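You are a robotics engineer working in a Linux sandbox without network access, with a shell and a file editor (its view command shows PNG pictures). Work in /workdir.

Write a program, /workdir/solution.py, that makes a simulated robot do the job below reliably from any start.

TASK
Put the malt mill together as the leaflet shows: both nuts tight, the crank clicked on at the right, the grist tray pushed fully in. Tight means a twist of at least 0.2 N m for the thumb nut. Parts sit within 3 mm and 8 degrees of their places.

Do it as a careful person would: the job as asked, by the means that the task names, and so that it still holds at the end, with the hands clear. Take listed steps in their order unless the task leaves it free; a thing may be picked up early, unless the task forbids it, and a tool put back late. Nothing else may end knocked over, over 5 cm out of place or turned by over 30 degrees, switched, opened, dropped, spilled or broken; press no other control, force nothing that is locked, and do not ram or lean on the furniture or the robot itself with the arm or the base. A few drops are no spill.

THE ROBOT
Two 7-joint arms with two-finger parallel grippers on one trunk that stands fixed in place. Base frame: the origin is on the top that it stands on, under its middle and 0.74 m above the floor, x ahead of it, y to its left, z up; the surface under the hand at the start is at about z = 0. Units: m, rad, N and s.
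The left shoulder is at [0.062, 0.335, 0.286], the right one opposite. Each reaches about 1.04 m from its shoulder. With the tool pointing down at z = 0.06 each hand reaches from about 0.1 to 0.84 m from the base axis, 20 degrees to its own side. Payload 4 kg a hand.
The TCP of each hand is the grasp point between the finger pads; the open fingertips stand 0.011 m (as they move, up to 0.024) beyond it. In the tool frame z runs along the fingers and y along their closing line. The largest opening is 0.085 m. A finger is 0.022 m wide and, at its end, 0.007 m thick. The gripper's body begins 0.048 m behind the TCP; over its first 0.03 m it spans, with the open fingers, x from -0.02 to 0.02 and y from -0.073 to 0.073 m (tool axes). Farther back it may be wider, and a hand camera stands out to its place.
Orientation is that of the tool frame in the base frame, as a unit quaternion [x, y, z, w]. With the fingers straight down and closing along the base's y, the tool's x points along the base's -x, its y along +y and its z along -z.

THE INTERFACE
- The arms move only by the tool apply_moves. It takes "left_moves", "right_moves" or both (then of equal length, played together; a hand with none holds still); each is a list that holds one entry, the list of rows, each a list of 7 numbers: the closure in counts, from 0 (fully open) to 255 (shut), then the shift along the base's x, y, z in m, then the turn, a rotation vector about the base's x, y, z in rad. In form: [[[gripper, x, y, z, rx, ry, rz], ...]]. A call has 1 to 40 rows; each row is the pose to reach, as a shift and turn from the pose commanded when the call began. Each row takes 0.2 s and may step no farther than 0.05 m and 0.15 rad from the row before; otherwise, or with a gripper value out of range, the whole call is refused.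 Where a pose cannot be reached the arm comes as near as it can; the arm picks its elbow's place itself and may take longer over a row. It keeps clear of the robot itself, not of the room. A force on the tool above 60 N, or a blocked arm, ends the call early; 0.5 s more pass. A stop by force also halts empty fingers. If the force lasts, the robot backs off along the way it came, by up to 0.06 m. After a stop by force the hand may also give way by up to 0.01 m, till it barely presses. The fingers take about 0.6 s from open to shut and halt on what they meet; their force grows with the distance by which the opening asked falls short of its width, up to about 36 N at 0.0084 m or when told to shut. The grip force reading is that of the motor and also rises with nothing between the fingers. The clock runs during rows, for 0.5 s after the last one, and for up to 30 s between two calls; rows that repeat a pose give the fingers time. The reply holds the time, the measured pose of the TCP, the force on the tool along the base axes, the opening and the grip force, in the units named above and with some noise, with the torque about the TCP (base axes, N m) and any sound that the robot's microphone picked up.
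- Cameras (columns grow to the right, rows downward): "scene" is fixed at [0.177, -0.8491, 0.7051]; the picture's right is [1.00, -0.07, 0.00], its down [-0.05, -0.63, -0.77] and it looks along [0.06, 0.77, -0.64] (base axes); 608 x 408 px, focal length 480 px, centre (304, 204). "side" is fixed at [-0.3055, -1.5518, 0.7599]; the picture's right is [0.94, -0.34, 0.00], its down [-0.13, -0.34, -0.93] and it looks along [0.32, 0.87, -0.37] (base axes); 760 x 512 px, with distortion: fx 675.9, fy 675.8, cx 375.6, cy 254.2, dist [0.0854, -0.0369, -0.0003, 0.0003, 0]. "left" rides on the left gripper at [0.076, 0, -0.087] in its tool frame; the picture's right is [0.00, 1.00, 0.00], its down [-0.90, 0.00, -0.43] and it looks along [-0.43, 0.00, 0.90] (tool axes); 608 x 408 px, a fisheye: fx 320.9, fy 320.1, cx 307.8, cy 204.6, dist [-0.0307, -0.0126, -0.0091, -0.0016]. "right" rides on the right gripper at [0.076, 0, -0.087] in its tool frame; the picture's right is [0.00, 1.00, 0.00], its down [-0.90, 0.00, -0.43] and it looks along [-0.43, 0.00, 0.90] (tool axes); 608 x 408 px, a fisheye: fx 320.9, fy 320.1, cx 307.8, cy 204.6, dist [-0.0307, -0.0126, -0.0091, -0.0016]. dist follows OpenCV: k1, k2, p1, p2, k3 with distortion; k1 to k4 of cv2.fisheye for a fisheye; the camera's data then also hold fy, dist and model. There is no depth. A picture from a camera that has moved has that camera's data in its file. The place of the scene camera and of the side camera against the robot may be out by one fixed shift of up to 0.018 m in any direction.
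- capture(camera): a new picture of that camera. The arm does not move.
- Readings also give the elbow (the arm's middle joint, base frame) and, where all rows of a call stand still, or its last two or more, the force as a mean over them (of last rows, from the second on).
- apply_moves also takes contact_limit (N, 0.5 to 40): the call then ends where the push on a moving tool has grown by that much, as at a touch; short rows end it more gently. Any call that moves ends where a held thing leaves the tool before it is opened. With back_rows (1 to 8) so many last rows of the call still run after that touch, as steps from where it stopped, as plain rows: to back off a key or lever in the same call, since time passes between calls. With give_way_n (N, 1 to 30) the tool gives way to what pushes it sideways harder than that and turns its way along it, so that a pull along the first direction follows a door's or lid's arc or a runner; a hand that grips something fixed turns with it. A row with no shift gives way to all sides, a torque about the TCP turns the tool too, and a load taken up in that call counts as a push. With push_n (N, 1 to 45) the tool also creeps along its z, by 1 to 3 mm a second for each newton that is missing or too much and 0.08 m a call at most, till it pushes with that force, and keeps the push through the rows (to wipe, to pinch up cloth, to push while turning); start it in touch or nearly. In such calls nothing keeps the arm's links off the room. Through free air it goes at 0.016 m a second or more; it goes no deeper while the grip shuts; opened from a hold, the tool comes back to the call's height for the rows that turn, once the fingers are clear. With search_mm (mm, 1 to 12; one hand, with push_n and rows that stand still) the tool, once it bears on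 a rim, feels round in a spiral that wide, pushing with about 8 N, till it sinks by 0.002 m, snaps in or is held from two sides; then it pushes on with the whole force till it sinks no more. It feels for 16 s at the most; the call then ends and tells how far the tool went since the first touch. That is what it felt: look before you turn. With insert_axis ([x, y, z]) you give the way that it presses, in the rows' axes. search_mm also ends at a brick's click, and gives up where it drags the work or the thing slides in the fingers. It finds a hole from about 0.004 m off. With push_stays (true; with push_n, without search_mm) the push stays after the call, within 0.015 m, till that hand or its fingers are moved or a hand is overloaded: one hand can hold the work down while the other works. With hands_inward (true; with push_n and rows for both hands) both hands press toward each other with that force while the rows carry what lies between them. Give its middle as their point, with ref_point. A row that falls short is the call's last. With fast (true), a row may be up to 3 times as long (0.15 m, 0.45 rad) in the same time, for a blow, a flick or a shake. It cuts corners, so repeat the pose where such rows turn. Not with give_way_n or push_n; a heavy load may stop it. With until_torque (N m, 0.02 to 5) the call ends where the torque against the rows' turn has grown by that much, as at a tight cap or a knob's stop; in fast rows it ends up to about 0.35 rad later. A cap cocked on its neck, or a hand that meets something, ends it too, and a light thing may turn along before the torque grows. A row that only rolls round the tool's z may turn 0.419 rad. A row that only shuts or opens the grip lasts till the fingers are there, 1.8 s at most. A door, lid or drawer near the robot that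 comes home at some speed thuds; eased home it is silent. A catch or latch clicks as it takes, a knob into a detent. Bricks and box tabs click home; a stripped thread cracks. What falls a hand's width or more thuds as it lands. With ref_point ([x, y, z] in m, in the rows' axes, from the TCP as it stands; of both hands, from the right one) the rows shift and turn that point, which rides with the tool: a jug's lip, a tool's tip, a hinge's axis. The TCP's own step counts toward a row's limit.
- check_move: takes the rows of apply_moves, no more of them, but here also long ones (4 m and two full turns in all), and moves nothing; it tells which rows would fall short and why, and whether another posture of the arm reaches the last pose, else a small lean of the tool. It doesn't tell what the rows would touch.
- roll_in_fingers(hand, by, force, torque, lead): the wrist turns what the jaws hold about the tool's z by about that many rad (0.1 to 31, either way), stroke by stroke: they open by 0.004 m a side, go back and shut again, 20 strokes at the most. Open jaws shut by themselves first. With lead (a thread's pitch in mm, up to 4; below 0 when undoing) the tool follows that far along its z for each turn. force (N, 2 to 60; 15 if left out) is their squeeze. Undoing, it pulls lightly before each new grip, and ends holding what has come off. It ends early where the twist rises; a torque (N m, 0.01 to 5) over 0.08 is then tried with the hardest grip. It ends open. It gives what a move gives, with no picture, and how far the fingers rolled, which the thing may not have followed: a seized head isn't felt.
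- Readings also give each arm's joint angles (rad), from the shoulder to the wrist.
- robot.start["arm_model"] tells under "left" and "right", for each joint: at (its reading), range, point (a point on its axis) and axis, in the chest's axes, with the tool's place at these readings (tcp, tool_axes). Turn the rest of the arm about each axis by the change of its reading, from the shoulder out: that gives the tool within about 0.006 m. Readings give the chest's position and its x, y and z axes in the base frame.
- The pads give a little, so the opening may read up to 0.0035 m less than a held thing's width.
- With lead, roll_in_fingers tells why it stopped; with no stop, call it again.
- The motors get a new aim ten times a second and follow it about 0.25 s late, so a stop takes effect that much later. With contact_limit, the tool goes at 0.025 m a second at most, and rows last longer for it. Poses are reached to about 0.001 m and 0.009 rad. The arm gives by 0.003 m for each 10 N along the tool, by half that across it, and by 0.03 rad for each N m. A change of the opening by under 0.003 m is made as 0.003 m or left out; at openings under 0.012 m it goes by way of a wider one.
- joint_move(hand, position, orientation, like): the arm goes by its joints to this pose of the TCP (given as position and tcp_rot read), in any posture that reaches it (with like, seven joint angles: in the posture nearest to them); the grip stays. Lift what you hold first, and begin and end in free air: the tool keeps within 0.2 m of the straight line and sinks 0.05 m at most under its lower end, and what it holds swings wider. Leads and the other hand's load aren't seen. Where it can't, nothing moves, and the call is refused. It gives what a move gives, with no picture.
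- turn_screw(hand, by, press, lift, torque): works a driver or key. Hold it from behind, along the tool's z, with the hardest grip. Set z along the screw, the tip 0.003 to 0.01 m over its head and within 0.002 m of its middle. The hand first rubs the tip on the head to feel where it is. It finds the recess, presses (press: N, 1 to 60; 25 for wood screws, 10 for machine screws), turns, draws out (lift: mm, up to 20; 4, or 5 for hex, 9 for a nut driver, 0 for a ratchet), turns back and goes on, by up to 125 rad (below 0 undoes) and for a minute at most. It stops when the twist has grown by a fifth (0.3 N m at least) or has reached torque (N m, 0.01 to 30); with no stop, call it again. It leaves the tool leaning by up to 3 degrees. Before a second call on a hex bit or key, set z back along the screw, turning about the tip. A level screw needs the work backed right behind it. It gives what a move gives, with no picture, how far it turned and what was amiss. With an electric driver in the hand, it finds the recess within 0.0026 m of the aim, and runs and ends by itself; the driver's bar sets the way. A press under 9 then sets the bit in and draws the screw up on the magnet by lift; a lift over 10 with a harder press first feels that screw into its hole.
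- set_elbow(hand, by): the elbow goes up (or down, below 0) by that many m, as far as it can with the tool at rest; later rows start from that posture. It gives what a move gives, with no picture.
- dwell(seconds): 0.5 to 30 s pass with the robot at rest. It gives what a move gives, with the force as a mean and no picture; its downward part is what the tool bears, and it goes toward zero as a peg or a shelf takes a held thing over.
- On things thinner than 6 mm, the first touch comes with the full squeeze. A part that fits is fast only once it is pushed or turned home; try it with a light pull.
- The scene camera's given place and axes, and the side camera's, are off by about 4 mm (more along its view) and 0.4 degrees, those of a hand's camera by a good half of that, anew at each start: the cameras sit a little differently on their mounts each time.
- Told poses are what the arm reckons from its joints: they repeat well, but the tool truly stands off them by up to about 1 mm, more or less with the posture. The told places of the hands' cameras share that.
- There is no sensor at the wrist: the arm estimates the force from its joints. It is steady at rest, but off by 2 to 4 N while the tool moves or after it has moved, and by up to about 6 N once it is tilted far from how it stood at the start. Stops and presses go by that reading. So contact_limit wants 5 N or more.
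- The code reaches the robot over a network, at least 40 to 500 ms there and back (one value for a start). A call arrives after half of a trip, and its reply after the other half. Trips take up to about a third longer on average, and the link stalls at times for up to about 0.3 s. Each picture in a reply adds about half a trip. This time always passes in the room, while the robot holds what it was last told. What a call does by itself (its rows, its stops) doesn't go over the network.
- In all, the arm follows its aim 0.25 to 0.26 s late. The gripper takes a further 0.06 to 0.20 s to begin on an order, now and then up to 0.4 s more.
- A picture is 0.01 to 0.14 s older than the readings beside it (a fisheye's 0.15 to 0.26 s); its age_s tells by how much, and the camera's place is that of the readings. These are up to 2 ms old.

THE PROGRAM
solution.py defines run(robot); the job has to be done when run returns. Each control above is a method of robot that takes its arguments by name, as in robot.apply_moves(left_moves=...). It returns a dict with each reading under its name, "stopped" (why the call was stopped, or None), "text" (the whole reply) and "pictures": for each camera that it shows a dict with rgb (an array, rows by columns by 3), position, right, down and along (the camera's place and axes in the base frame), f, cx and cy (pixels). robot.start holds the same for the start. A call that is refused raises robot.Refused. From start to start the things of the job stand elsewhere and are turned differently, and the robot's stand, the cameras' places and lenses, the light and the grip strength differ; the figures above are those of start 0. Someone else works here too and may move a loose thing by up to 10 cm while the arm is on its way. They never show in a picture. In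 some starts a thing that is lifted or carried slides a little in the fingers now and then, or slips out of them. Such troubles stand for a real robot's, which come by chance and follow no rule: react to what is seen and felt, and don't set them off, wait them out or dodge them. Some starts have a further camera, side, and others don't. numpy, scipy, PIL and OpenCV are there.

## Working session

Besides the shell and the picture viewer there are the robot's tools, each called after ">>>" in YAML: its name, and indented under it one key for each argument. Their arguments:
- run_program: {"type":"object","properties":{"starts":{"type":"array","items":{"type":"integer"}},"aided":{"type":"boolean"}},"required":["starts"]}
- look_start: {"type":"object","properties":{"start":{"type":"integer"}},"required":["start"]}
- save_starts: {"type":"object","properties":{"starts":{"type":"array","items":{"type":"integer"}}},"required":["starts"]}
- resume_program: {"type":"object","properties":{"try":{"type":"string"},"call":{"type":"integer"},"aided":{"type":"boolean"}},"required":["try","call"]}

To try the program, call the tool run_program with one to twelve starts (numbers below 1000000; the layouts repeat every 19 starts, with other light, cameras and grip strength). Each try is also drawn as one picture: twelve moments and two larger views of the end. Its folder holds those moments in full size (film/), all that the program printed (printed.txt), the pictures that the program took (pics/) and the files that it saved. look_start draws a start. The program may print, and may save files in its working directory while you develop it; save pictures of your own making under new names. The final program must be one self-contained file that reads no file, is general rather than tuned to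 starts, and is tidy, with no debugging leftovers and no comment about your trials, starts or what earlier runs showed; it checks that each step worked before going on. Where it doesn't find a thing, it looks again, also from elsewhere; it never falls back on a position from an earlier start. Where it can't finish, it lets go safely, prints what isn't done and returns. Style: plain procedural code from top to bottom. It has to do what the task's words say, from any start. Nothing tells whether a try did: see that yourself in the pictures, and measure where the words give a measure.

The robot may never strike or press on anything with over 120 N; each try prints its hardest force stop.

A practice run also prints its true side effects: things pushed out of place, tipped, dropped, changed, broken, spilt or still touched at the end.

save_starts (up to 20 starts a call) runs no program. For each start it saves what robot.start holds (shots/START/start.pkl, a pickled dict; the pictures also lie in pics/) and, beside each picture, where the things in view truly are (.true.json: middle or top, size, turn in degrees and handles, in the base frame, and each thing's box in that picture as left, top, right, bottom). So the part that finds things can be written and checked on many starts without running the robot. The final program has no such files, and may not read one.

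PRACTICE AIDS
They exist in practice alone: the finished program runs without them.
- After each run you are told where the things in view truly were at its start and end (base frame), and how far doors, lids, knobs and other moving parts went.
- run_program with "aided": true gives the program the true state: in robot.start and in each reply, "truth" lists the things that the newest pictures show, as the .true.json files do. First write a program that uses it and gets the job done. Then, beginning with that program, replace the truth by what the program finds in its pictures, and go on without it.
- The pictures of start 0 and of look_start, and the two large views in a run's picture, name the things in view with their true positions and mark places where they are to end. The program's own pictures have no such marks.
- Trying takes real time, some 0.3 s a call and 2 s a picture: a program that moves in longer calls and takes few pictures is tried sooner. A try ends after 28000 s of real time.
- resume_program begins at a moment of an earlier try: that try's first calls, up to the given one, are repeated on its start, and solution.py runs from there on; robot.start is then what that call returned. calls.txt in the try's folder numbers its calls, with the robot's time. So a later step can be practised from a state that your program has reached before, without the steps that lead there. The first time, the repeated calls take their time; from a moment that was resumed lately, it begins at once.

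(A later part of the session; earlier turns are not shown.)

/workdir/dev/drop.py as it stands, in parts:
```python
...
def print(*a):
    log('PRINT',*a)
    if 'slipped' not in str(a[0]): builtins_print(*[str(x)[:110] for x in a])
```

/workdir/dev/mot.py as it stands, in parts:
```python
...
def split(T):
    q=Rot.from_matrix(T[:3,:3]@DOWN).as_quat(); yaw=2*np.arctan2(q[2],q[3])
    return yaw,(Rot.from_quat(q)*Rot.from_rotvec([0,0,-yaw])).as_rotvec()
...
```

>>> run_program:
  starts: [102,103,108,110,112,113,114,115,116,117,118,119]
  aided: true

```text
start 102: the simulator could not run this start; take another

start 103: the simulator could not run this start; take another

start 108: the simulator could not run this start; take another

start 110: the program did not end by itself; ended at 3720 s after 1343 calls; force stops 0; side effects: none; picture: runs/025_start110/film.png
truly, at the start (base frame, m): fluted roller middle [0.446, -0.191, 0.023], turned 180.0 degrees; crush plate middle [0.265, -0.06, 0.032], turned -90.0 degrees; bearing cap middle [0.288, 0.092, 0.006], turned 1.0 degrees; bearing cap middle [0.346, 0.184, 0.006], turned 110.0 degrees; hopper middle [0.489, 0.426, 0.042], turned 31.0 degrees; finger guard middle [0.313, 0.342, 0.014], turned 20.0 degrees; grist tray middle [0.267, -0.223, 0.02], turned -132.0 degrees; thumb nut middle [0.173, 0.253, 0.007], turned 86.0 degrees; thumb nut middle [0.123, 0.141, 0.007], turned 27.0 degrees; crank middle [0.36, -0.111, 0.011], turned 4.0 degrees; leaflet middle [0.587, 0.105, 0.133], turned -94.0 degrees
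truly, at the end (base frame, m): fluted roller middle [0.385, -0.065, 0.017], turned 159.0 degrees; crush plate middle [0.173, 0.039, 0.003], turned -16.0 degrees; bearing cap middle [0.288, 0.092, 0.006], turned 2.0 degrees; bearing cap middle [0.346, 0.184, 0.006], turned 110.0 degrees; hopper middle [0.489, 0.426, 0.042], turned 31.0 degrees; finger guard middle [0.313, 0.342, 0.014], turned 20.0 degrees; grist tray middle [0.247, -0.242, 0.02], turned -152.0 degrees; thumb nut middle [0.173, 0.253, 0.007], turned 86.0 degrees; thumb nut middle [0.123, 0.141, 0.007], turned 27.0 degrees; crank middle [0.347, -0.229, 0.011], turned 171.0 degrees; leaflet middle [0.587, 0.105, 0.133], turned -94.0 degrees
roller: the fingers did not close on it as they should
roller: it was not found
roller: it was not found
roller: it was not found
roller: it was not found
roller: it was not found
roller: the fingers did not close on it as they should
FAILED roller [([0.375, -0.061, 0.017], 160.0, 90)]
plate: no hand can take it
plate: the fingers met something on their way down

start 112: the simulator could not run this start; take another

start 113: the simulator could not run this start; take another

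start 114: the program did not end by itself; ended at 734 s after 351 calls; force stops 0; side effects: none; picture: runs/025_start114/film.png
truly, at the start (base frame, m): fluted roller middle [0.446, -0.291, 0.023], turned 180.0 degrees; crush plate middle [0.265, -0.16, 0.032], turned -90.0 degrees; bearing cap middle [0.197, -0.031, 0.006], turned -168.0 degrees; bearing cap middle [0.251, 0.018, 0.006], turned 22.0 degrees; hopper middle [0.47, 0.31, 0.042], turned 47.0 degrees; finger guard middle [0.159, 0.21, 0.014], turned -167.0 degrees; grist tray middle [0.298, -0.414, 0.02], turned -94.0 degrees; thumb nut middle [0.271, 0.09, 0.007], turned 48.0 degrees; thumb nut middle [0.381, 0.106, 0.007], turned 142.0 degrees; crank middle [0.431, -0.155, 0.011], turned 18.0 degrees; leaflet middle [0.593, 0.008, 0.133], turned -89.0 degrees; drilled pipe middle [0.392, -0.494, 0.017], turned -90.0 degrees; drilled pipe middle [0.392, -0.544, 0.017], turned -90.0 degrees; stop end middle [0.27, -0.495, 0.019], turned -90.0 degrees
truly, at the end (base frame, m): fluted roller middle [0.444, -0.149, 0.024], turned 109.0 degrees; crush plate middle [0.265, -0.16, 0.032], turned -90.0 degrees; bearing cap middle [0.197, -0.031, 0.006], turned -168.0 degrees; bearing cap middle [0.251, 0.018, 0.006], turned 22.0 degrees; hopper middle [0.47, 0.31, 0.042], turned 47.0 degrees; finger guard middle [0.159, 0.21, 0.014], turned -167.0 degrees; grist tray middle [0.298, -0.414, 0.02], turned -94.0 degrees; thumb nut middle [0.271, 0.09, 0.007], turned 48.0 degrees; thumb nut middle [0.381, 0.106, 0.007], turned 142.0 degrees; crank middle [0.435, -0.128, 0.011], turned 28.0 degrees; stop end middle [0.27, -0.595, 0.019], turned -90.0 degrees; stop end middle [0.27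, -0.545, 0.019], turned -90.0 degrees; stop end middle [0.27, -0.495, 0.019], turned -90.0 degrees; drilled pipe middle [0.392, -0.594, 0.017], turned -90.0 degrees; drilled pipe middle [0.392, -0.544, 0.017], turned -90.0 degrees; drilled pipe middle [0.392, -0.494, 0.017], turned -90.0 degrees
roller: it was not found
roller: it was not found
roller: it was not found

start 115: the simulator could not run this start; take another

start 116: the simulator could not run this start; take another

start 117: the program ran to its end; ended at 10392 s after 3612 calls; force stops 0; side effects: mill roller was dropped, not set down; mill keep0 was dropped, not set down; mill hopper was dropped, not set down; mill plate was dropped, not set down; picture: runs/025_start117/film.png
truly, at the start (base frame, m): fluted roller middle [0.446, -0.191, 0.023], turned 180.0 degrees; crush plate middle [0.265, -0.06, 0.032], turned -90.0 degrees; bearing cap middle [0.238, 0.262, 0.006], turned 134.0 degrees; bearing cap middle [0.37, 0.183, 0.006], turned -63.0 degrees; hopper middle [0.154, 0.153, 0.042], turned 96.0 degrees; finger guard middle [0.343, 0.421, 0.014], turned -50.0 degrees; grist tray middle [0.359, -0.278, 0.02], turned 9.0 degrees; thumb nut middle [0.454, 0.288, 0.007], turned 103.0 degrees; thumb nut middle [0.395, 0.26, 0.007], turned 33.0 degrees; crank middle [0.183, -0.058, 0.011], turned -34.0 degrees; leaflet middle [0.601, 0.015, 0.133], turned -91.0 degrees; drilled pipe middle [0.392, -0.394, 0.017], turned -90.0 degrees; stop end middle [0.27, -0.395, 0.019], turned -90.0 degrees; drilled pipe middle [0.392, -0.444, 0.017], turned -90.0 degrees
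truly, at the end (base frame, m): fluted roller middle [0.397, 0.06, 0.092], turned 180.0 degrees; crush plate middle [0.151, 0.006, 0.028], turned 6.0 degrees; bearing cap middle [0.397, 0.11, 0.104], turned 90.0 degrees; bearing cap middle [0.426, 0.07, 0.013], turned 95.0 degrees; hopper middle [0.425, 0.066, 0.15], turned -90.0 degrees; finger guard middle [0.442, 0.059, 0.175], turned -141.0 degrees; grist tray middle [0.353, 0.068, 0.024], turned -87.0 degrees; thumb nut middle [0.376, 0.11, 0.123], turned -88.0 degrees; thumb nut middle [0.239, 0.05, 0.007], turned 90.0 degrees; crank middle [0.398, -0.017, 0.062], turned 0.0 degrees; stop end middle [0.27, -0.495, 0.019], turned -90.0 degrees; stop end middle [0.27, -0.445, 0.019], turned -90.0 degrees; drilled pipe middle [0.392, -0.494, 0.017], turned -90.0 degrees; four-way tee middle [0.431, -0.67, 0.022], turned -90.0 degrees; stop end middle [0.27, -0.395, 0.019], turned -90.0 degrees; drilled pipe middle [0.392, -0.444, 0.017], turned -90.0 degrees
plate: no hand can take it
plate: no hand can take it
plate: no hand can take it
plate: no hand can take it
plate: no hand can take it
plate: no hand can take it
plate: no hand can take it
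FAILED plate [([0.151, 0.006, 0.028], 6.0, 0)]
cap 1: the fingers did not close on it as they should
cap 1: the fingers did not close on it as they should
cap 1: the fingers did not close on it as they should
cap 1: the fingers did not close on it as they should
cap 1: the fingers did not close on it as they should
cap 1: the fingers did not close on it as they should
cap 1: the fingers did not close on it as they should
FAILED cap 1 [([0.238, 0.262, 0.006], 134.0, 0), ([0.377, 0.07, 0.013], -75.0, 90)]
nut 1: no grasp serves for its seat
nut 1: no grasp serves for its seat
nut 1: no grasp serves for its seat
nut 1: no grasp serves for its seat
nut 1: no grasp serves for its seat
nut 1: no grasp serves for its seat
nut 1: no grasp serves for its seat
FAILED nut 1 []
hopper: it does not sit on its seat
hopper: it does not sit on its seat
hopper: it does not sit on its seat
hopper: it does not sit on its seat
hopper: it does not sit on its seat
hopper: it does not sit on its seat
FAILED hopper []
guard: no hand can take it
guard: no hand can take it
guard: no hand can take it
guard: it was not found
guard: it was not found
guard: it was not found
guard: it was not found
FAILED guard []
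tray: it does not go in
tray: it does not go in
tray: it does not go in
tray: it does not go in
tray: it does not go in
tray: it stopped short
tray: it stopped short
tray: it stopped short
tray: it does not sit on its seat
tray: it stopped short
tray: it does not sit on its seat
tray: it does not sit on its seat
tray: it does not sit on its seat
FAILED tray [([0.353, 0.068, 0.024], -87.0, 0)]
The mill is put together.

start 118: the simulator could not run this start; take another

start 119: the simulator could not run this start; take another
```

```bash
cd /workdir; ls runs | grep 025; for r in runs/025*; do echo $r $(ls $r | tr '\n' ' ') $(wc -l < $r/log.txt) $(tail -n 1 $r/log.txt | cut -c1-100); done; free -g; df -h /workdir | tail -1
```

```text
025_start102
025_start103
025_start108
025_start110
025_start112
025_start113
025_start114
025_start115
025_start116
025_start117
025_start118
025_start119
runs/025_start102 log.txt pics printed.txt solution.py 67 suspects [62, 63, 64] ['(512.0,-160.1,2.7)', '(271.0,-9.7,117.7)', '(318.0,-34.8,177.7)']
runs/025_start103 log.txt pics printed.txt solution.py 165 fit nut 2 v[90] b0.63 d(0.0,-0.2,0.0) r(0.0,0.0,0.0) at(214.4,42.1,0.0)
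runs/025_start108 log.txt pics printed.txt solution.py 101 find_again t846.7 cap 1
runs/025_start110 calls.txt film film.png log.txt pics printed.txt solution.py 199 suspects [341, 342, 343] ['(177.3,40.4,2.7)', '(365.0,-58.1,27.8)', '(186.0,66.5,27.8)']
runs/025_start112 log.txt pics printed.txt solution.py 74 closely [101, 102, 103] 0.26 ('(400.9,-41.4,117.0)', 0)
runs/025_start113 log.txt pics printed.txt solution.py 173 closely [218, 219, 220] 0 False
runs/025_start114 calls.txt film film.png log.txt pics printed.txt solution.py 42 suspects [88, 89, 90, 91, 92, 93] []
runs/025_start115 log.txt pics printed.txt solution.py 74 suspects [98, 99, 100] []
runs/025_start116 log.txt pics printed.txt solution.py 147 closely [73, 74, 75] 0.44 ('(351.6,110.7,12.2)', 90)
runs/025_start117 calls.txt film film.png log.txt pics printed.txt solution.py views.pkl 1233 END t 10391.4 real 10626 None
runs/025_start118 log.txt pics printed.txt solution.py 396 suspects [528, 529, 530, 531, 532, 533] []
runs/025_start119 log.txt pics printed.txt solution.py 40 suspects [58, 59, 60, 61, 62, 63] []
               total        used        free      shared  buff/cache   available
Mem:               3           0           3           0           0           3
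Swap:              0           0           0
/dev/vda        252G  4.8G   77G   6% /
```

```bash
cd /workdir; cat > dev/digest.sh <<'E'
#!/bin/bash
# short form of a log
grep -E "DROP|PRINT|suspects|closely|choose|set_down|TRUTH|EXC|END" runs/$1/log.txt | sed -e 's/\[\([0-9]*\), [0-9, ]*\]/v\1/' -e "s/'//g" -e 's/  */ /g' -e 's/\.[0-9]\([,)]\)/\1/g' | cut -c1-${2:-150}
E
chmod +x dev/digest.sh; for s in 102 103 108 112; do echo == $s; dev/digest.sh 025_start$s | head -60; done
```

```text
== 102
 choose roller of 1 cpu 1.8 checks 2 (right, lean, 0, 0, to, (347,20,91), 0)
DROP roller row 11/14 from (347,20,137) to [([0.335, 0.009, 0.104], 0, 90)]
PRINT roller: it slipped out of the fingers
 suspects v13 [(340,8,117)]
 closely v16 0.41 ((335,8,104), 6)
 choose roller of 1 cpu 0.4 checks 2 (right, lean, 6, 0, to, (347,20,91), 0)
 TRUTH [([0.347, 0.01, 0.092], 0, 90)]
 choose plate of 2 cpu 3.0 checks 2 (left, lean, 0, 0, to, (368,20,68), 0)
DROP plate row 5/29 from (245,-92,60) to [([0.342, -0.079, 0.005], -19, 86)]
PRINT plate: it slipped out of the fingers
 suspects v23 [(197,-110,35), (298,26,27), (340,-11,142)]
 closely v26 0.22 ((195,-112,43), 85)
 closely v29 0.09 ((297,11,35), 90)
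 closely v32 0.28 ((350,-3,143), 10)
 suspects v35 [(335,15,142), (383,22,222)]
 closely v41 0.34 ((344,4,140), 11)
 closely v44 0.32 ((382,22,223), 15)
 suspects v47 [(562,-194,27), (147,43,2), (362,26,142)]
 closely v53 0.8 ((549,-178,2), 90)
 choose plate of 2 cpu 0.2 checks 0 None
 choose plate of 96 cpu 1.0 checks 0 None
 choose plate of 96 cpu 1.0 checks 0 None
PRINT plate: no hand can take it
 suspects v56 [(581,-197,35), (296,88,222), (379,19,142)]
 closely v59 0.76 ((582,-182,2), 90)
 choose plate of 2 cpu 0.2 checks 0 None
 choose plate of 96 cpu 0.9 checks 0 None
 choose plate of 96 cpu 0.9 checks 0 None
PRINT plate: no hand can take it
 suspects v62 [(512,-160,2), (271,-9,117), (318,-34,177)]
== 103
 choose roller of 1 cpu 1.1 checks 2 (left, lean, 0, 0, to, (296,19,91), 0)
DROP roller row 5/13 from (331,-101,137) to [([0.334, -0.123, 0.017], -178, 90)]
PRINT roller: it slipped out of the fingers
 suspects v13 [(332,-123,17), (349,-156,17)]
 closely v16 0.42 ((333,-123,17), 0)
 choose roller of 1 cpu 0.7 checks 2 (left, lean, 0, 0, to, (296,19,91), 0)
 TRUTH [([0.297, 0.009, 0.092], 180, 90)]
 choose plate of 2 cpu 1.7 checks 2 (left, lean, 0, 0, to, (317,19,68), 0)
DROP plate row 8/29 from (217,-78,100) to [([0.216, -0.08, 0.028], -142, 0)]
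PRINT plate: it slipped out of the fingers
 suspects v23 [(216,-80,27), (265,-121,35), (291,-14,142)]
 closely v26 0.49 ((216,-79,27), 0)
 closely v29 0.21 ((267,-91,13), 79)
 closely v32 0.27 ((300,-1,138), 11)
 suspects v35 [(215,-79,27), (287,15,142), (347,22,222)]
 closely v41 0.49 ((216,-80,27), 0)
 closely v44 0.34 ((300,8,137), 11)
 closely v47 0.23 ((332,5,188), 91)
 choose plate of 2 cpu 1.4 checks 2 (left, lean, 11, 11, to, (317,19,68), 0)
 TRUTH [([0.318, 0.02, 0.096], 90, 0)]
 choose cap 1 of 4 cpu 0.8 checks 2 (left, lean, 0, 0, to, (296,59,98), 0)
DROP cap 1 row 7/13 from (293,4,160) to [([0.131, 0.017, 0.006], 70, 0), ([0.191, -0.051, 0.006], -104, 0)]
PRINT cap 1: it slipped out of the fingers
 suspects v54 [(190,-50,6), (185,-117,8), (334,19,76)]
 closely v57 0.64 ((190,-51,5), 0)
 choose cap 1 of 4 cpu 1.8 checks 2 (left, lean, 0, 0, to, (296,59,98), 0)
 TRUTH [([0.131, 0.017, 0.006], 70, 0), ([0.297, 0.06, 0.104], 90, 0)]
 choose cap 2 of 2 cpu 1.4 checks 2 (left, lean, 0, 0, to, (296,-20,98), 0)
DROP cap 2 row 9/12 from (296,-20,140) to [([0.198, 0.03, 0.006], 52, 180), ([0.297, 0.06, 0.104], 90, 0)]
PRINT cap 2: it slipped out of the fingers
 suspects v64 [(198,30,6), (333,19,106)]
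 closely v67 0.64 ((198,30,4), 1)
 choose cap 2 of 2 cpu 1.2 checks 2 (left, lean, 23, 23, to, (296,-20,98), 0)
 TRUTH [([0.297, -0.02, 0.104], -90, 180), ([0.297, 0.06, 0.104], 90, 0)]
 choose nut 1 of 16 cpu 1.7 checks 2 (right, lean, 0, 0, to, (275,59,116), 0)
DROP nut 1 row 5/11 from (245,103,140) to [([0.332, 0.106, 0.007], -23, 0), ([0.16, 0.078, 0.007], -142, 0)]
PRINT nut 1: it slipped out of the fingers
 suspects v74 [(330,106,7), (325,34,82)]
 closely v77 0.7 ((330,106,7), 0)
 choose nut 1 of 16 cpu 0.8 checks 2 (right, lean, 11, 11, to, (275,59,116), 0)
 TRUTH [([0.276, 0.06, 0.123], -22, 0), ([0.16, 0.078, 0.007], -142, 0)]
 choose nut 2 of 8 cpu 0.6 checks 2 (right, lean, 0, 0, to, (275,-20,116), 0)
DROP nut 2 row 5/12 from (211,44,140) to [([0.276, 0.06, 0.123], -22, 0), ([0.215, 0.041, 0.007], -161, 0)]
PRINT nut 2: it slipped out of the fingers
 suspects v84 [(214,41,7), (327,11,82)]
 closely v87 0.63 ((214,42,7), 0)
 choose nut 2 of 8 cpu 1.1 checks 2 (right, lean, 0, 0, to, (275,-20,116), 0)
== 108
 choose roller of 1 cpu 2.0 checks 2 (right, lean, 0, 0, to, (397,-28,91), 0)
DROP roller row 9/14 from (412,-57,177) to [([0.51, -0.167, 0.017], 33, 90)]
PRINT roller: it slipped out of the fingers
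 suspects v13 [(510,-168,17)]
 closely v16 0.35 ((511,-168,17), 0)
 choose roller of 1 cpu 1.7 checks 2 (right, lean, 23, 23, to, (397,-28,91), 0)
 TRUTH [([0.397, -0.04, 0.092], 180, 90)]
 choose plate of 2 cpu 3.3 checks 2 (left, lean, 0, 0, to, (418,-28,68), 0)
DROP plate row 20/29 from (391,-60,160) to [([0.379, -0.027, 0.102], 106, 51)]
PRINT plate: it slipped out of the fingers
 suspects v23 [(398,-47,142), (523,-54,27), (521,0,27)]
 closely v26 0.33 ((416,-18,124), 103)
 closely v29 0.36 ((539,-70,38), 95)
 closely v32 0.31 ((538,-22,38), 96)
 suspects v35 [(393,-46,142), (165,233,2), (137,208,2)]
 closely v41 0.38 ((415,-36,122), 106)
 closely v44 0.4 ((135,207,1), 90)
 closely v47 0.33 ((148,218,0), 90)
 choose plate of 2 cpu 0.0 checks 0 None
 choose plate of 0 cpu 0.0 checks 0 None
 choose plate of 0 cpu 0.0 checks 0 None
PRINT plate: no hand can take it
 suspects v50 [(-95,239,35), (151,203,2), (179,228,2)]
 closely v53 0 False
PRINT plate: the right hand has no clear way
PRINT plate: the right hand has no clear way
PRINT plate: the right hand has no clear way
PRINT plate: the right hand has no clear way
PRINT plate: the right hand has no clear way
PRINT plate: the right hand has no clear way
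EXC Stuck(the plate could not be put on) 
PRINT FAILED plate [([0.379, -0.027, 0.102], 106, 51)]
 choose cap 1 of 4 cpu 1.3 checks 6 (right, lean, 22, 23, to, (397,11,98), 0)
DROP cap 1 row 8/21 from (365,63,161) to [([0.381, 0.084, 0.009], 118, 90), ([0.143, -0.015, 0.006], -150, 0)]
PRINT cap 1: it slipped out of the fingers
 suspects v57 [(380,85,8)]
 closely v60 0.54 ((381,85,8), 90)
 suspects v63 [(381,85,8), (387,-473,8), (680,553,6)]
 closely v69 0.58 ((381,85,8), 93)
 choose cap 1 of 8 cpu 0.3 checks 0 None
 choose cap 1 of 96 cpu 3.4 checks 2 (right, lean, 3, 0, to, (260,-0,8), 90)
 set_down t823.9 right
PRINT cap 1: it slipped out of the fingers
== 112
 choose roller of 1 cpu 1.9 checks 2 (right, lean, 0, 0, to, (397,-29,91), 0)
DROP roller row 11/14 from (397,-29,137) to [([0.397, -0.041, 0.092], 0, 90)]
PRINT roller: it slipped out of the fingers
 suspects v13 [(529,-52,17), (400,-41,117)]
 closely v16 0.26 ((534,-52,17), 0)
 closely v19 0.26 ((400,-42,117), 0)
 suspects v22 [(386,-43,117)]
 closely v28 0.27 ((400,-42,116), 2)
 choose roller of 1 cpu 0.4 checks 2 (right, lean, 2, 0, to, (397,-29,91), 0)
PRINT roller: the fingers did not close on it as they should
 suspects v32 [(400,-40,117)]
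 closely v35 0.26 ((401,-41,117), 0)
 suspects v38 [(386,-42,117)]
 closely v44 0.23 ((398,-41,117), 0)
 choose roller of 1 cpu 0.4 checks 2 (right, lean, 0, 0, to, (397,-29,91), 0)
PRINT roller: the fingers did not close on it as they should
 suspects v48 [(530,-52,17), (400,-40,117)]
 closely v51 0.14 ((504,-31,17), 0)
 closely v54 0.25 ((400,-41,117), 0)
 suspects v57 [(385,-41,117)]
 closely v63 0.23 ((399,-41,117), 0)
 choose roller of 1 cpu 0.4 checks 2 (right, lean, 0, 0, to, (397,-29,91), 0)
PRINT roller: the fingers did not close on it as they should
 suspects v67 [(529,-52,17), (401,-40,117)]
 closely v70 0.26 ((535,-51,16), 13)
 closely v73 0.23 ((401,-41,117), 0)
 suspects v76 [(386,-39,117)]
 closely v82 0.24 ((399,-41,115), 19)
 choose roller of 1 cpu 2.0 checks 0 None
 choose roller of 48 cpu 3.0 checks 0 None
 choose roller of 48 cpu 3.1 checks 0 None
PRINT roller: no hand can take it
 suspects v85 []
 suspects v88 [(386,-41,117)]
 closely v94 0.24 ((399,-41,117), 0)
 choose roller of 1 cpu 0.4 checks 2 (right, lean, 0, 0, to, (397,-29,91), 0)
PRINT roller: the fingers did not close on it as they should
 suspects v98 [(400,-40,117)]
 closely v101 0.26 ((400,-41,117), 0)
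```

```bash
cd /workdir; for s in 110 113 114 115 116 118 119; do echo == $s; dev/digest.sh 025_start$s 130 | grep -v "checks 2 " | awk '/DROP/{n=0} {n++; if(n<=9 || /FAILED/) print}' | grep -v slipped | head -52; done
```

```text
== 110
DROP roller row 9/14 from (408,43,177) to [([0.375, -0.061, 0.017], 160, 90)]
 suspects v13 [(481,229,17), (472,106,17)]
 closely v16 0.14 ((490,228,26), 11)
 closely v19 0.16 ((476,80,15), 13)
 suspects v22 [(483,243,17)]
 closely v28 0.14 ((487,224,17), 0)
 suspects v31 []
 suspects v37 [(473,95,17), (485,233,17), (468,62,87)]
PRINT FAILED roller [([0.375, -0.061, 0.017], 160, 90)]
DROP plate row 5/13 from (338,-14,140) to [([0.363, -0.027, 0.036], 75, 90)]
 suspects v250 [(363,-26,35), (370,-59,27), (478,-31,35)]
 closely v253 0.51 ((363,-27,35), 90)
 closely v256 0.25 ((367,-64,26), 3)
 closely v259 0.57 ((504,-53,10), 74)
 choose plate of 2 cpu 0.2 checks 0 None
 choose plate of 32 cpu 0.6 checks 0 None
 choose plate of 32 cpu 0.6 checks 0 None
== 113
DROP roller row 12/14 from (348,-80,131) to [([0.347, -0.092, 0.092], -180, 90)]
 suspects v13 [(490,-42,17), (488,-110,17), (350,-91,117)]
 closely v16 0.23 ((496,-42,16), 3)
 closely v19 0.11 ((462,-98,23), 15)
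 closely v22 0.24 ((350,-92,117), 0)
 suspects v25 [(341,-89,117)]
 closely v31 0.26 ((349,-92,117), 0)
PRINT roller: the fingers did not close on it as they should
PRINT FAILED roller [([0.347, -0.091, 0.092], -180, 90)]
DROP plate row 19/29 from (334,181,42) to [([0.338, 0.219, 0.003], 57, 90)]
 suspects v131 [(343,212,2), (359,204,27), (284,172,35)]
 closely v134 0.64 ((343,212,2), 90)
 choose plate of 2 cpu 0.1 checks 0 None
 set_down t1436.8 right
 TRUTH [([0.368, -0.08, 0.096], 90, 0)]
DROP cap 1 row 15/18 from (348,-40,140) to [([0.17, -0.116, 0.006], -74, 0), ([0.358, -0.054, 0.115], -180, 93)]
 suspects v143 [(236,-207,8), (399,-82,78)]
 closely v146 0 False
 closely v149 0.24 ((403,-82,77), 78)
 suspects v152 [(392,-517,8), (345,-519,8), (124,613,6)]
 closely v158 0.24 ((389,-523,8), 90)
 closely v161 0 False
 closely v164 0.22 ((146,587,6), 0)
== 114
DROP roller row 6/14 from (440,-141,157) to [([0.444, -0.149, 0.024], 109, 109)]
 suspects v13 []
 suspects v16 []
 suspects v22 [(461,-38,87)]
 closely v28 0.18 ((484,-46,91), 2)
 suspects v31 [(474,-75,17)]
 closely v37 0.14 ((458,-89,31), 17)
PRINT roller: it was not found
== 115
DROP roller row 10/14 from (400,62,157) to [([0.397, 0.06, 0.092], 0, 90)]
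 suspects v13 [(519,117,17), (400,58,117)]
 closely v16 0.14 ((497,138,17), 0)
 closely v19 0.23 ((401,71,118), 1)
 suspects v22 [(386,59,117), (365,48,212)]
 closely v28 0.24 ((399,59,117), 0)
 closely v31 0.17 ((385,43,208), 3)
PRINT roller: the fingers did not close on it as they should
== 116
DROP roller row 5/14 from (444,-121,137) to [([0.447, -0.143, 0.017], 176, 90)]
 suspects v13 [(447,-144,17), (456,-183,17)]
 closely v16 0.4 ((447,-144,17), 0)
 TRUTH [([0.397, 0.009, 0.092], 180, 90)]
DROP plate row 3/29 from (277,-99,40) to [([0.311, -0.099, 0.003], -89, 90)]
 suspects v23 [(310,-100,2), (376,-50,35), (279,-275,35)]
 closely v26 0.64 ((310,-100,2), 90)
 choose plate of 2 cpu 0.3 checks 0 None
 set_down t287.1 right
 TRUTH [([0.418, 0.02, 0.096], 90, 0)]
PRINT cap 1: the left hand was stopped on its way (the arm fell short)
 suspects v34 [(201,318,5), (364,27,106)]
DROP cap 1 row 15/29 from (338,175,40) to [([0.348, 0.165, 0.006], 170, 0), ([0.246, -0.013, 0.006], 35, 0)]
 suspects v41 [(349,165,6), (376,23,108), (397,84,78)]
 closely v44 0.67 ((349,165,5), 0)
 TRUTH [([0.397, 0.06, 0.104], 90, 0), ([0.246, -0.013, 0.006], 35, 0)]
DROP cap 2 row 15/36 from (312,-23,120) to [([0.397, 0.06, 0.104], 90, 0), ([0.306, -0.022, 0.006], 167, 0)]
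 suspects v51 [(307,-21,6), (435,21,78), (371,19,106)]
 closely v54 0.65 ((307,-21,6), 0)
 TRUTH [([0.397, 0.06, 0.104], 90, 0), ([0.397, -0.02, 0.104], 89, 0)]
DROP nut 1 row 5/11 from (344,108,140) to [([0.351, 0.11, 0.013], 87, 90), ([0.455, 0.136, 0.007], -57, 0)]
 suspects v61 [(347,111,7)]
 closely v64 0.38 ((347,110,12), 90)
 suspects v67 [(354,110,12), (337,-268,12), (429,37,82)]
 closely v73 0.44 ((351,110,12), 90)
== 118
DROP roller row 8/14 from (417,18,177) to [([0.426, -0.09, 0.017], 169, 90)]
 suspects v13 [(424,-89,17)]
 closely v16 0.43 ((424,-90,17), 0)
 TRUTH [([0.397, 0.059, 0.092], 0, 90)]
DROP plate row 11/29 from (326,-4,120) to [([0.331, 0.014, 0.006], -18, 89)]
 suspects v23 [(327,10,2), (267,-53,35), (391,41,142)]
 closely v26 0.62 ((327,10,4), 88)
 choose plate of 2 cpu 0.4 checks 0 None
 set_down t320.3 left
 TRUTH [([0.418, 0.07, 0.096], 90, 0)]
DROP cap 1 row 18/32 from (409,57,163) to [([0.558, 0.366, 0.006], -8, 0), ([0.351, -0.025, 0.009], -133, 90)]
 suspects v35 [(351,-24,8), (381,69,123)]
 closely v38 0.55 ((351,-24,8), 90)
 closely v41 0.33 ((401,50,131), 88)
 suspects v44 [(351,-25,8), (431,69,76), (352,-367,8)]
 closely v50 0.55 ((351,-26,8), 90)
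 choose cap 1 of 8 cpu 0.2 checks 0 None
 set_down t537.8 left
DROP cap 2 row 12/18 from (439,71,160) to [([0.516, -0.016, 0.006], -12, 180), ([0.398, 0.109, 0.104], 90, 0)]
 suspects v59 [(516,-15,6), (435,69,106)]
 closely v62 0.64 ((516,-15,5), 0)
 TRUTH [([0.397, 0.03, 0.104], -90, 180), ([0.398, 0.109, 0.104], 90, 0)]
DROP nut 1 row 3/13 from (243,239,100) to [([0.234, 0.247, 0.007], -88, 0), ([0.157, 0.159, 0.007], -87, 0)]
 suspects v69 [(234,245,7)]
 closely v72 0.7 ((234,245,7), 0)
 TRUTH [([0.376, 0.11, 0.123], -88, 0), ([0.157, 0.159, 0.007], -87, 0)]
DROP nut 2 row 11/13 from (376,30,140) to [([0.376, 0.11, 0.123], -88, 0), ([0.376, 0.03, 0.123], -90, 0)]
 suspects v79 [(426,57,82)]
 closely v82 0.25 ((448,53,70), 97)
 suspects v85 [(429,87,82), (429,-214,12), (414,80,207)]
 closely v91 0.35 ((433,90,68), 77)
 closely v94 0.21 ((431,-214,12), 90)
 closely v97 0.27 ((399,87,207), 90)
 choose nut 2 of 8 cpu 0.6 checks 0 None
PRINT FAILED nut 2 [([0.376, 0.11, 0.123], -88, 0), ([0.376, 0.03, 0.123], -90, 0)]
DROP hopper row 18/39 from (318,61,160) to [([0.212, 0.25, 0.042], 99, 180)]
 suspects v269 [(100,-102,62), (188,241,45), (236,256,45)]
 closely v272 0.12 ((88,-130,42), 0)
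 closely v275 0.24 ((187,247,47), 66)
 closely v278 0.16 ((236,255,45), 66)
 suspects v281 [(372,-315,62)]
 closely v287 0.13 ((372,-327,41), 0)
 suspects v290 []
PRINT FAILED hopper [([0.212, 0.25, 0.042], 99, 180)]
DROP guard row 18/21 from (418,70,200) to [([0.524, 0.039, 0.042], -96, 55)]
 suspects v471 []
 suspects v474 []
 suspects v480 []
 suspects v486 []
PRINT guard: it was not found
 suspects v492 []
 suspects v498 []
== 119
DROP roller row 7/14 from (425,-8,177) to [([0.446, -0.069, 0.017], -154, 90)]
 suspects v13 [(532,117,17), (523,79,17), (332,-5,17)]
 closely v16 0.43 ((538,119,16), 0)
 choose roller of 1 cpu 2.3 checks 0 None
 choose roller of 0 cpu 0.1 checks 0 None
 choose roller of 0 cpu 0.1 checks 0 None
PRINT roller: no hand can take it
 suspects v19 [(456,-57,17)]
```

```bash
cd /workdir; python3 - <<'E'
import glob,re
for r in sorted(glob.glob('runs/023_start*')):
    L=[l.split() for l in open(r+'/calls.txt')]
    s=''.join({'apply_moves':'a','capture':'C','check_move':'k','joint_move':'j'}.get(l[3],'r') for l in L); t=[float(l[1]) for l in L]
    for m in re.finditer(r'ka+C(?=(a{6,}))',s):
        i=m.end(); n=len(m.group(1))
        if n<12 and s[i+n:i+n+1] in 'kj' : print(r[-3:],t[i-1],[round(t[j]-t[j-1],1) for j in range(i,i+n)],s[i+n:i+n+6])
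E
for r in 022_start40 020_start40 019_start40 019_start50; do grep -B3 "left the tool" runs/$r/log.txt | cut -c1-140 | sed -e 's/ q\[[^]]*\]//' | grep -v "fit\|width"; done
```

```text
104 845.8 [1.4, 1.6, 2.8, 1.1, 1.6, 0.9, 1.8, 1.6] kaCkaC
106 272.5 [1.2, 1.7, 2.9, 1.9, 1.7, 3.2, 1.2, 1.9, 8.9] jkaaCk
106 918.9 [1.6, 1.7, 2.9, 1.4, 1.7, 4.6, 1.2, 2.0, 1.4] kaCkaC
108 134.0 [1.6, 1.8, 3.0, 1.7, 1.8, 2.3, 1.2, 2.0, 1.7] kaCkaC
109 598.0 [1.4, 1.6, 2.7, 1.2, 1.4, 1.2, 1.7, 1.4] kaCkaC
109 819.2 [1.4, 1.6, 2.8, 1.1, 1.6, 4.4, 0.9, 1.8, 9.2] jkaaCk
110 207.1 [1.5, 1.9, 3.3, 2.1, 1.9, 2.4, 1.3, 2.2, 1.7] kaaCka
110 279.2 [1.6, 1.9, 3.1, 2.1, 1.7, 2.1, 1.9] kaaCka
110 446.6 [1.8, 1.9, 3.1, 1.9, 1.6, 1.4, 2.2, 9.9, 2.3] jkaaCk
111 243.8 [1.1, 1.7, 2.8, 1.8, 1.6, 2.7, 1.0, 1.9, 1.6] kaCkaC
111 332.8 [1.8, 1.7, 2.8, 1.3, 1.2, 1.9, 1.4] kaCkaC
    apply t191.2 r p(247.1,-11.0,20.9) F[-0.2, 0.8, 0.1] w76.0 {} 
  bring t194.4 right
    apply t197.0 r p(282.8,11.8,80.8) F[0.0, 0.8, -0.3] w0.0 {} stopped in row 7 (right hand): the hel
--
    apply t782.1 l p(401.8,285.6,35.9) F[-0.2, 0.6, 0.4] w38.4 {} 
  bring t784.9 left
    apply t788.3 l p(435.0,119.1,256.3) F[-0.3, 1.6, -0.3] w0.0 {'heard': 'thud'} stopped in row 12 (l
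--
    apply t887.0 r p(384.7,-186.2,29.5) F[-0.3, 0.2, 0.7] w38.8 {} 
  bring t889.8 right
    apply t891.3 r p(413.6,-161.3,120.0) F[0.4, -0.4, -0.3] w0.0 {} stopped in row 4 (right hand): the
    apply t601.5 l p(383.7,-188.5,29.3) F[-0.2, 1.5, 1.0] w39.6 {} 
  bring t604.3 left
    apply t607.9 l p(456.7,-113.8,109.4) F[0.3, 0.3, 0.6] w0.0 {} stopped in row 14 (left hand): the h
--
    apply t678.9 r p(457.8,-120.6,29.0) F[-1.1, -0.3, 0.3] w38.8 {} 
  bring t681.5 right
    apply t684.1 r p(456.6,-114.3,138.6) F[-0.7, 0.9, 0.0] w0.0 {'heard': 'thud'} stopped in row 11 (r
    apply t167.5 r p(247.1,-11.4,20.8) F[0.1, 0.3, 0.4] w76.0 {} 
  bring t170.7 right
    apply t172.9 r p(251.3,-8.4,181.0) F[-0.3, 0.4, -0.9] w0.0 {'heard': 'thud'} stopped in row 8 (rig
  set_down t186.9 left
  bring t186.9 left
    apply t189.1 l p(242.5,33.3,186.6) F[0.0, -0.7, -1.1] w0.0 {'heard': 'thud'} stopped in row 8 (lef
--
    apply t252.7 r p(83.7,175.6,20.4) F[0.2, 0.4, 0.3] w76.0 {} 
  bring t256.0 right
    apply t260.1 r p(246.4,92.4,170.7) F[0.3, 0.7, -0.3] w1.2 {'heard': 'thud'} stopped in row 17 (rig
```

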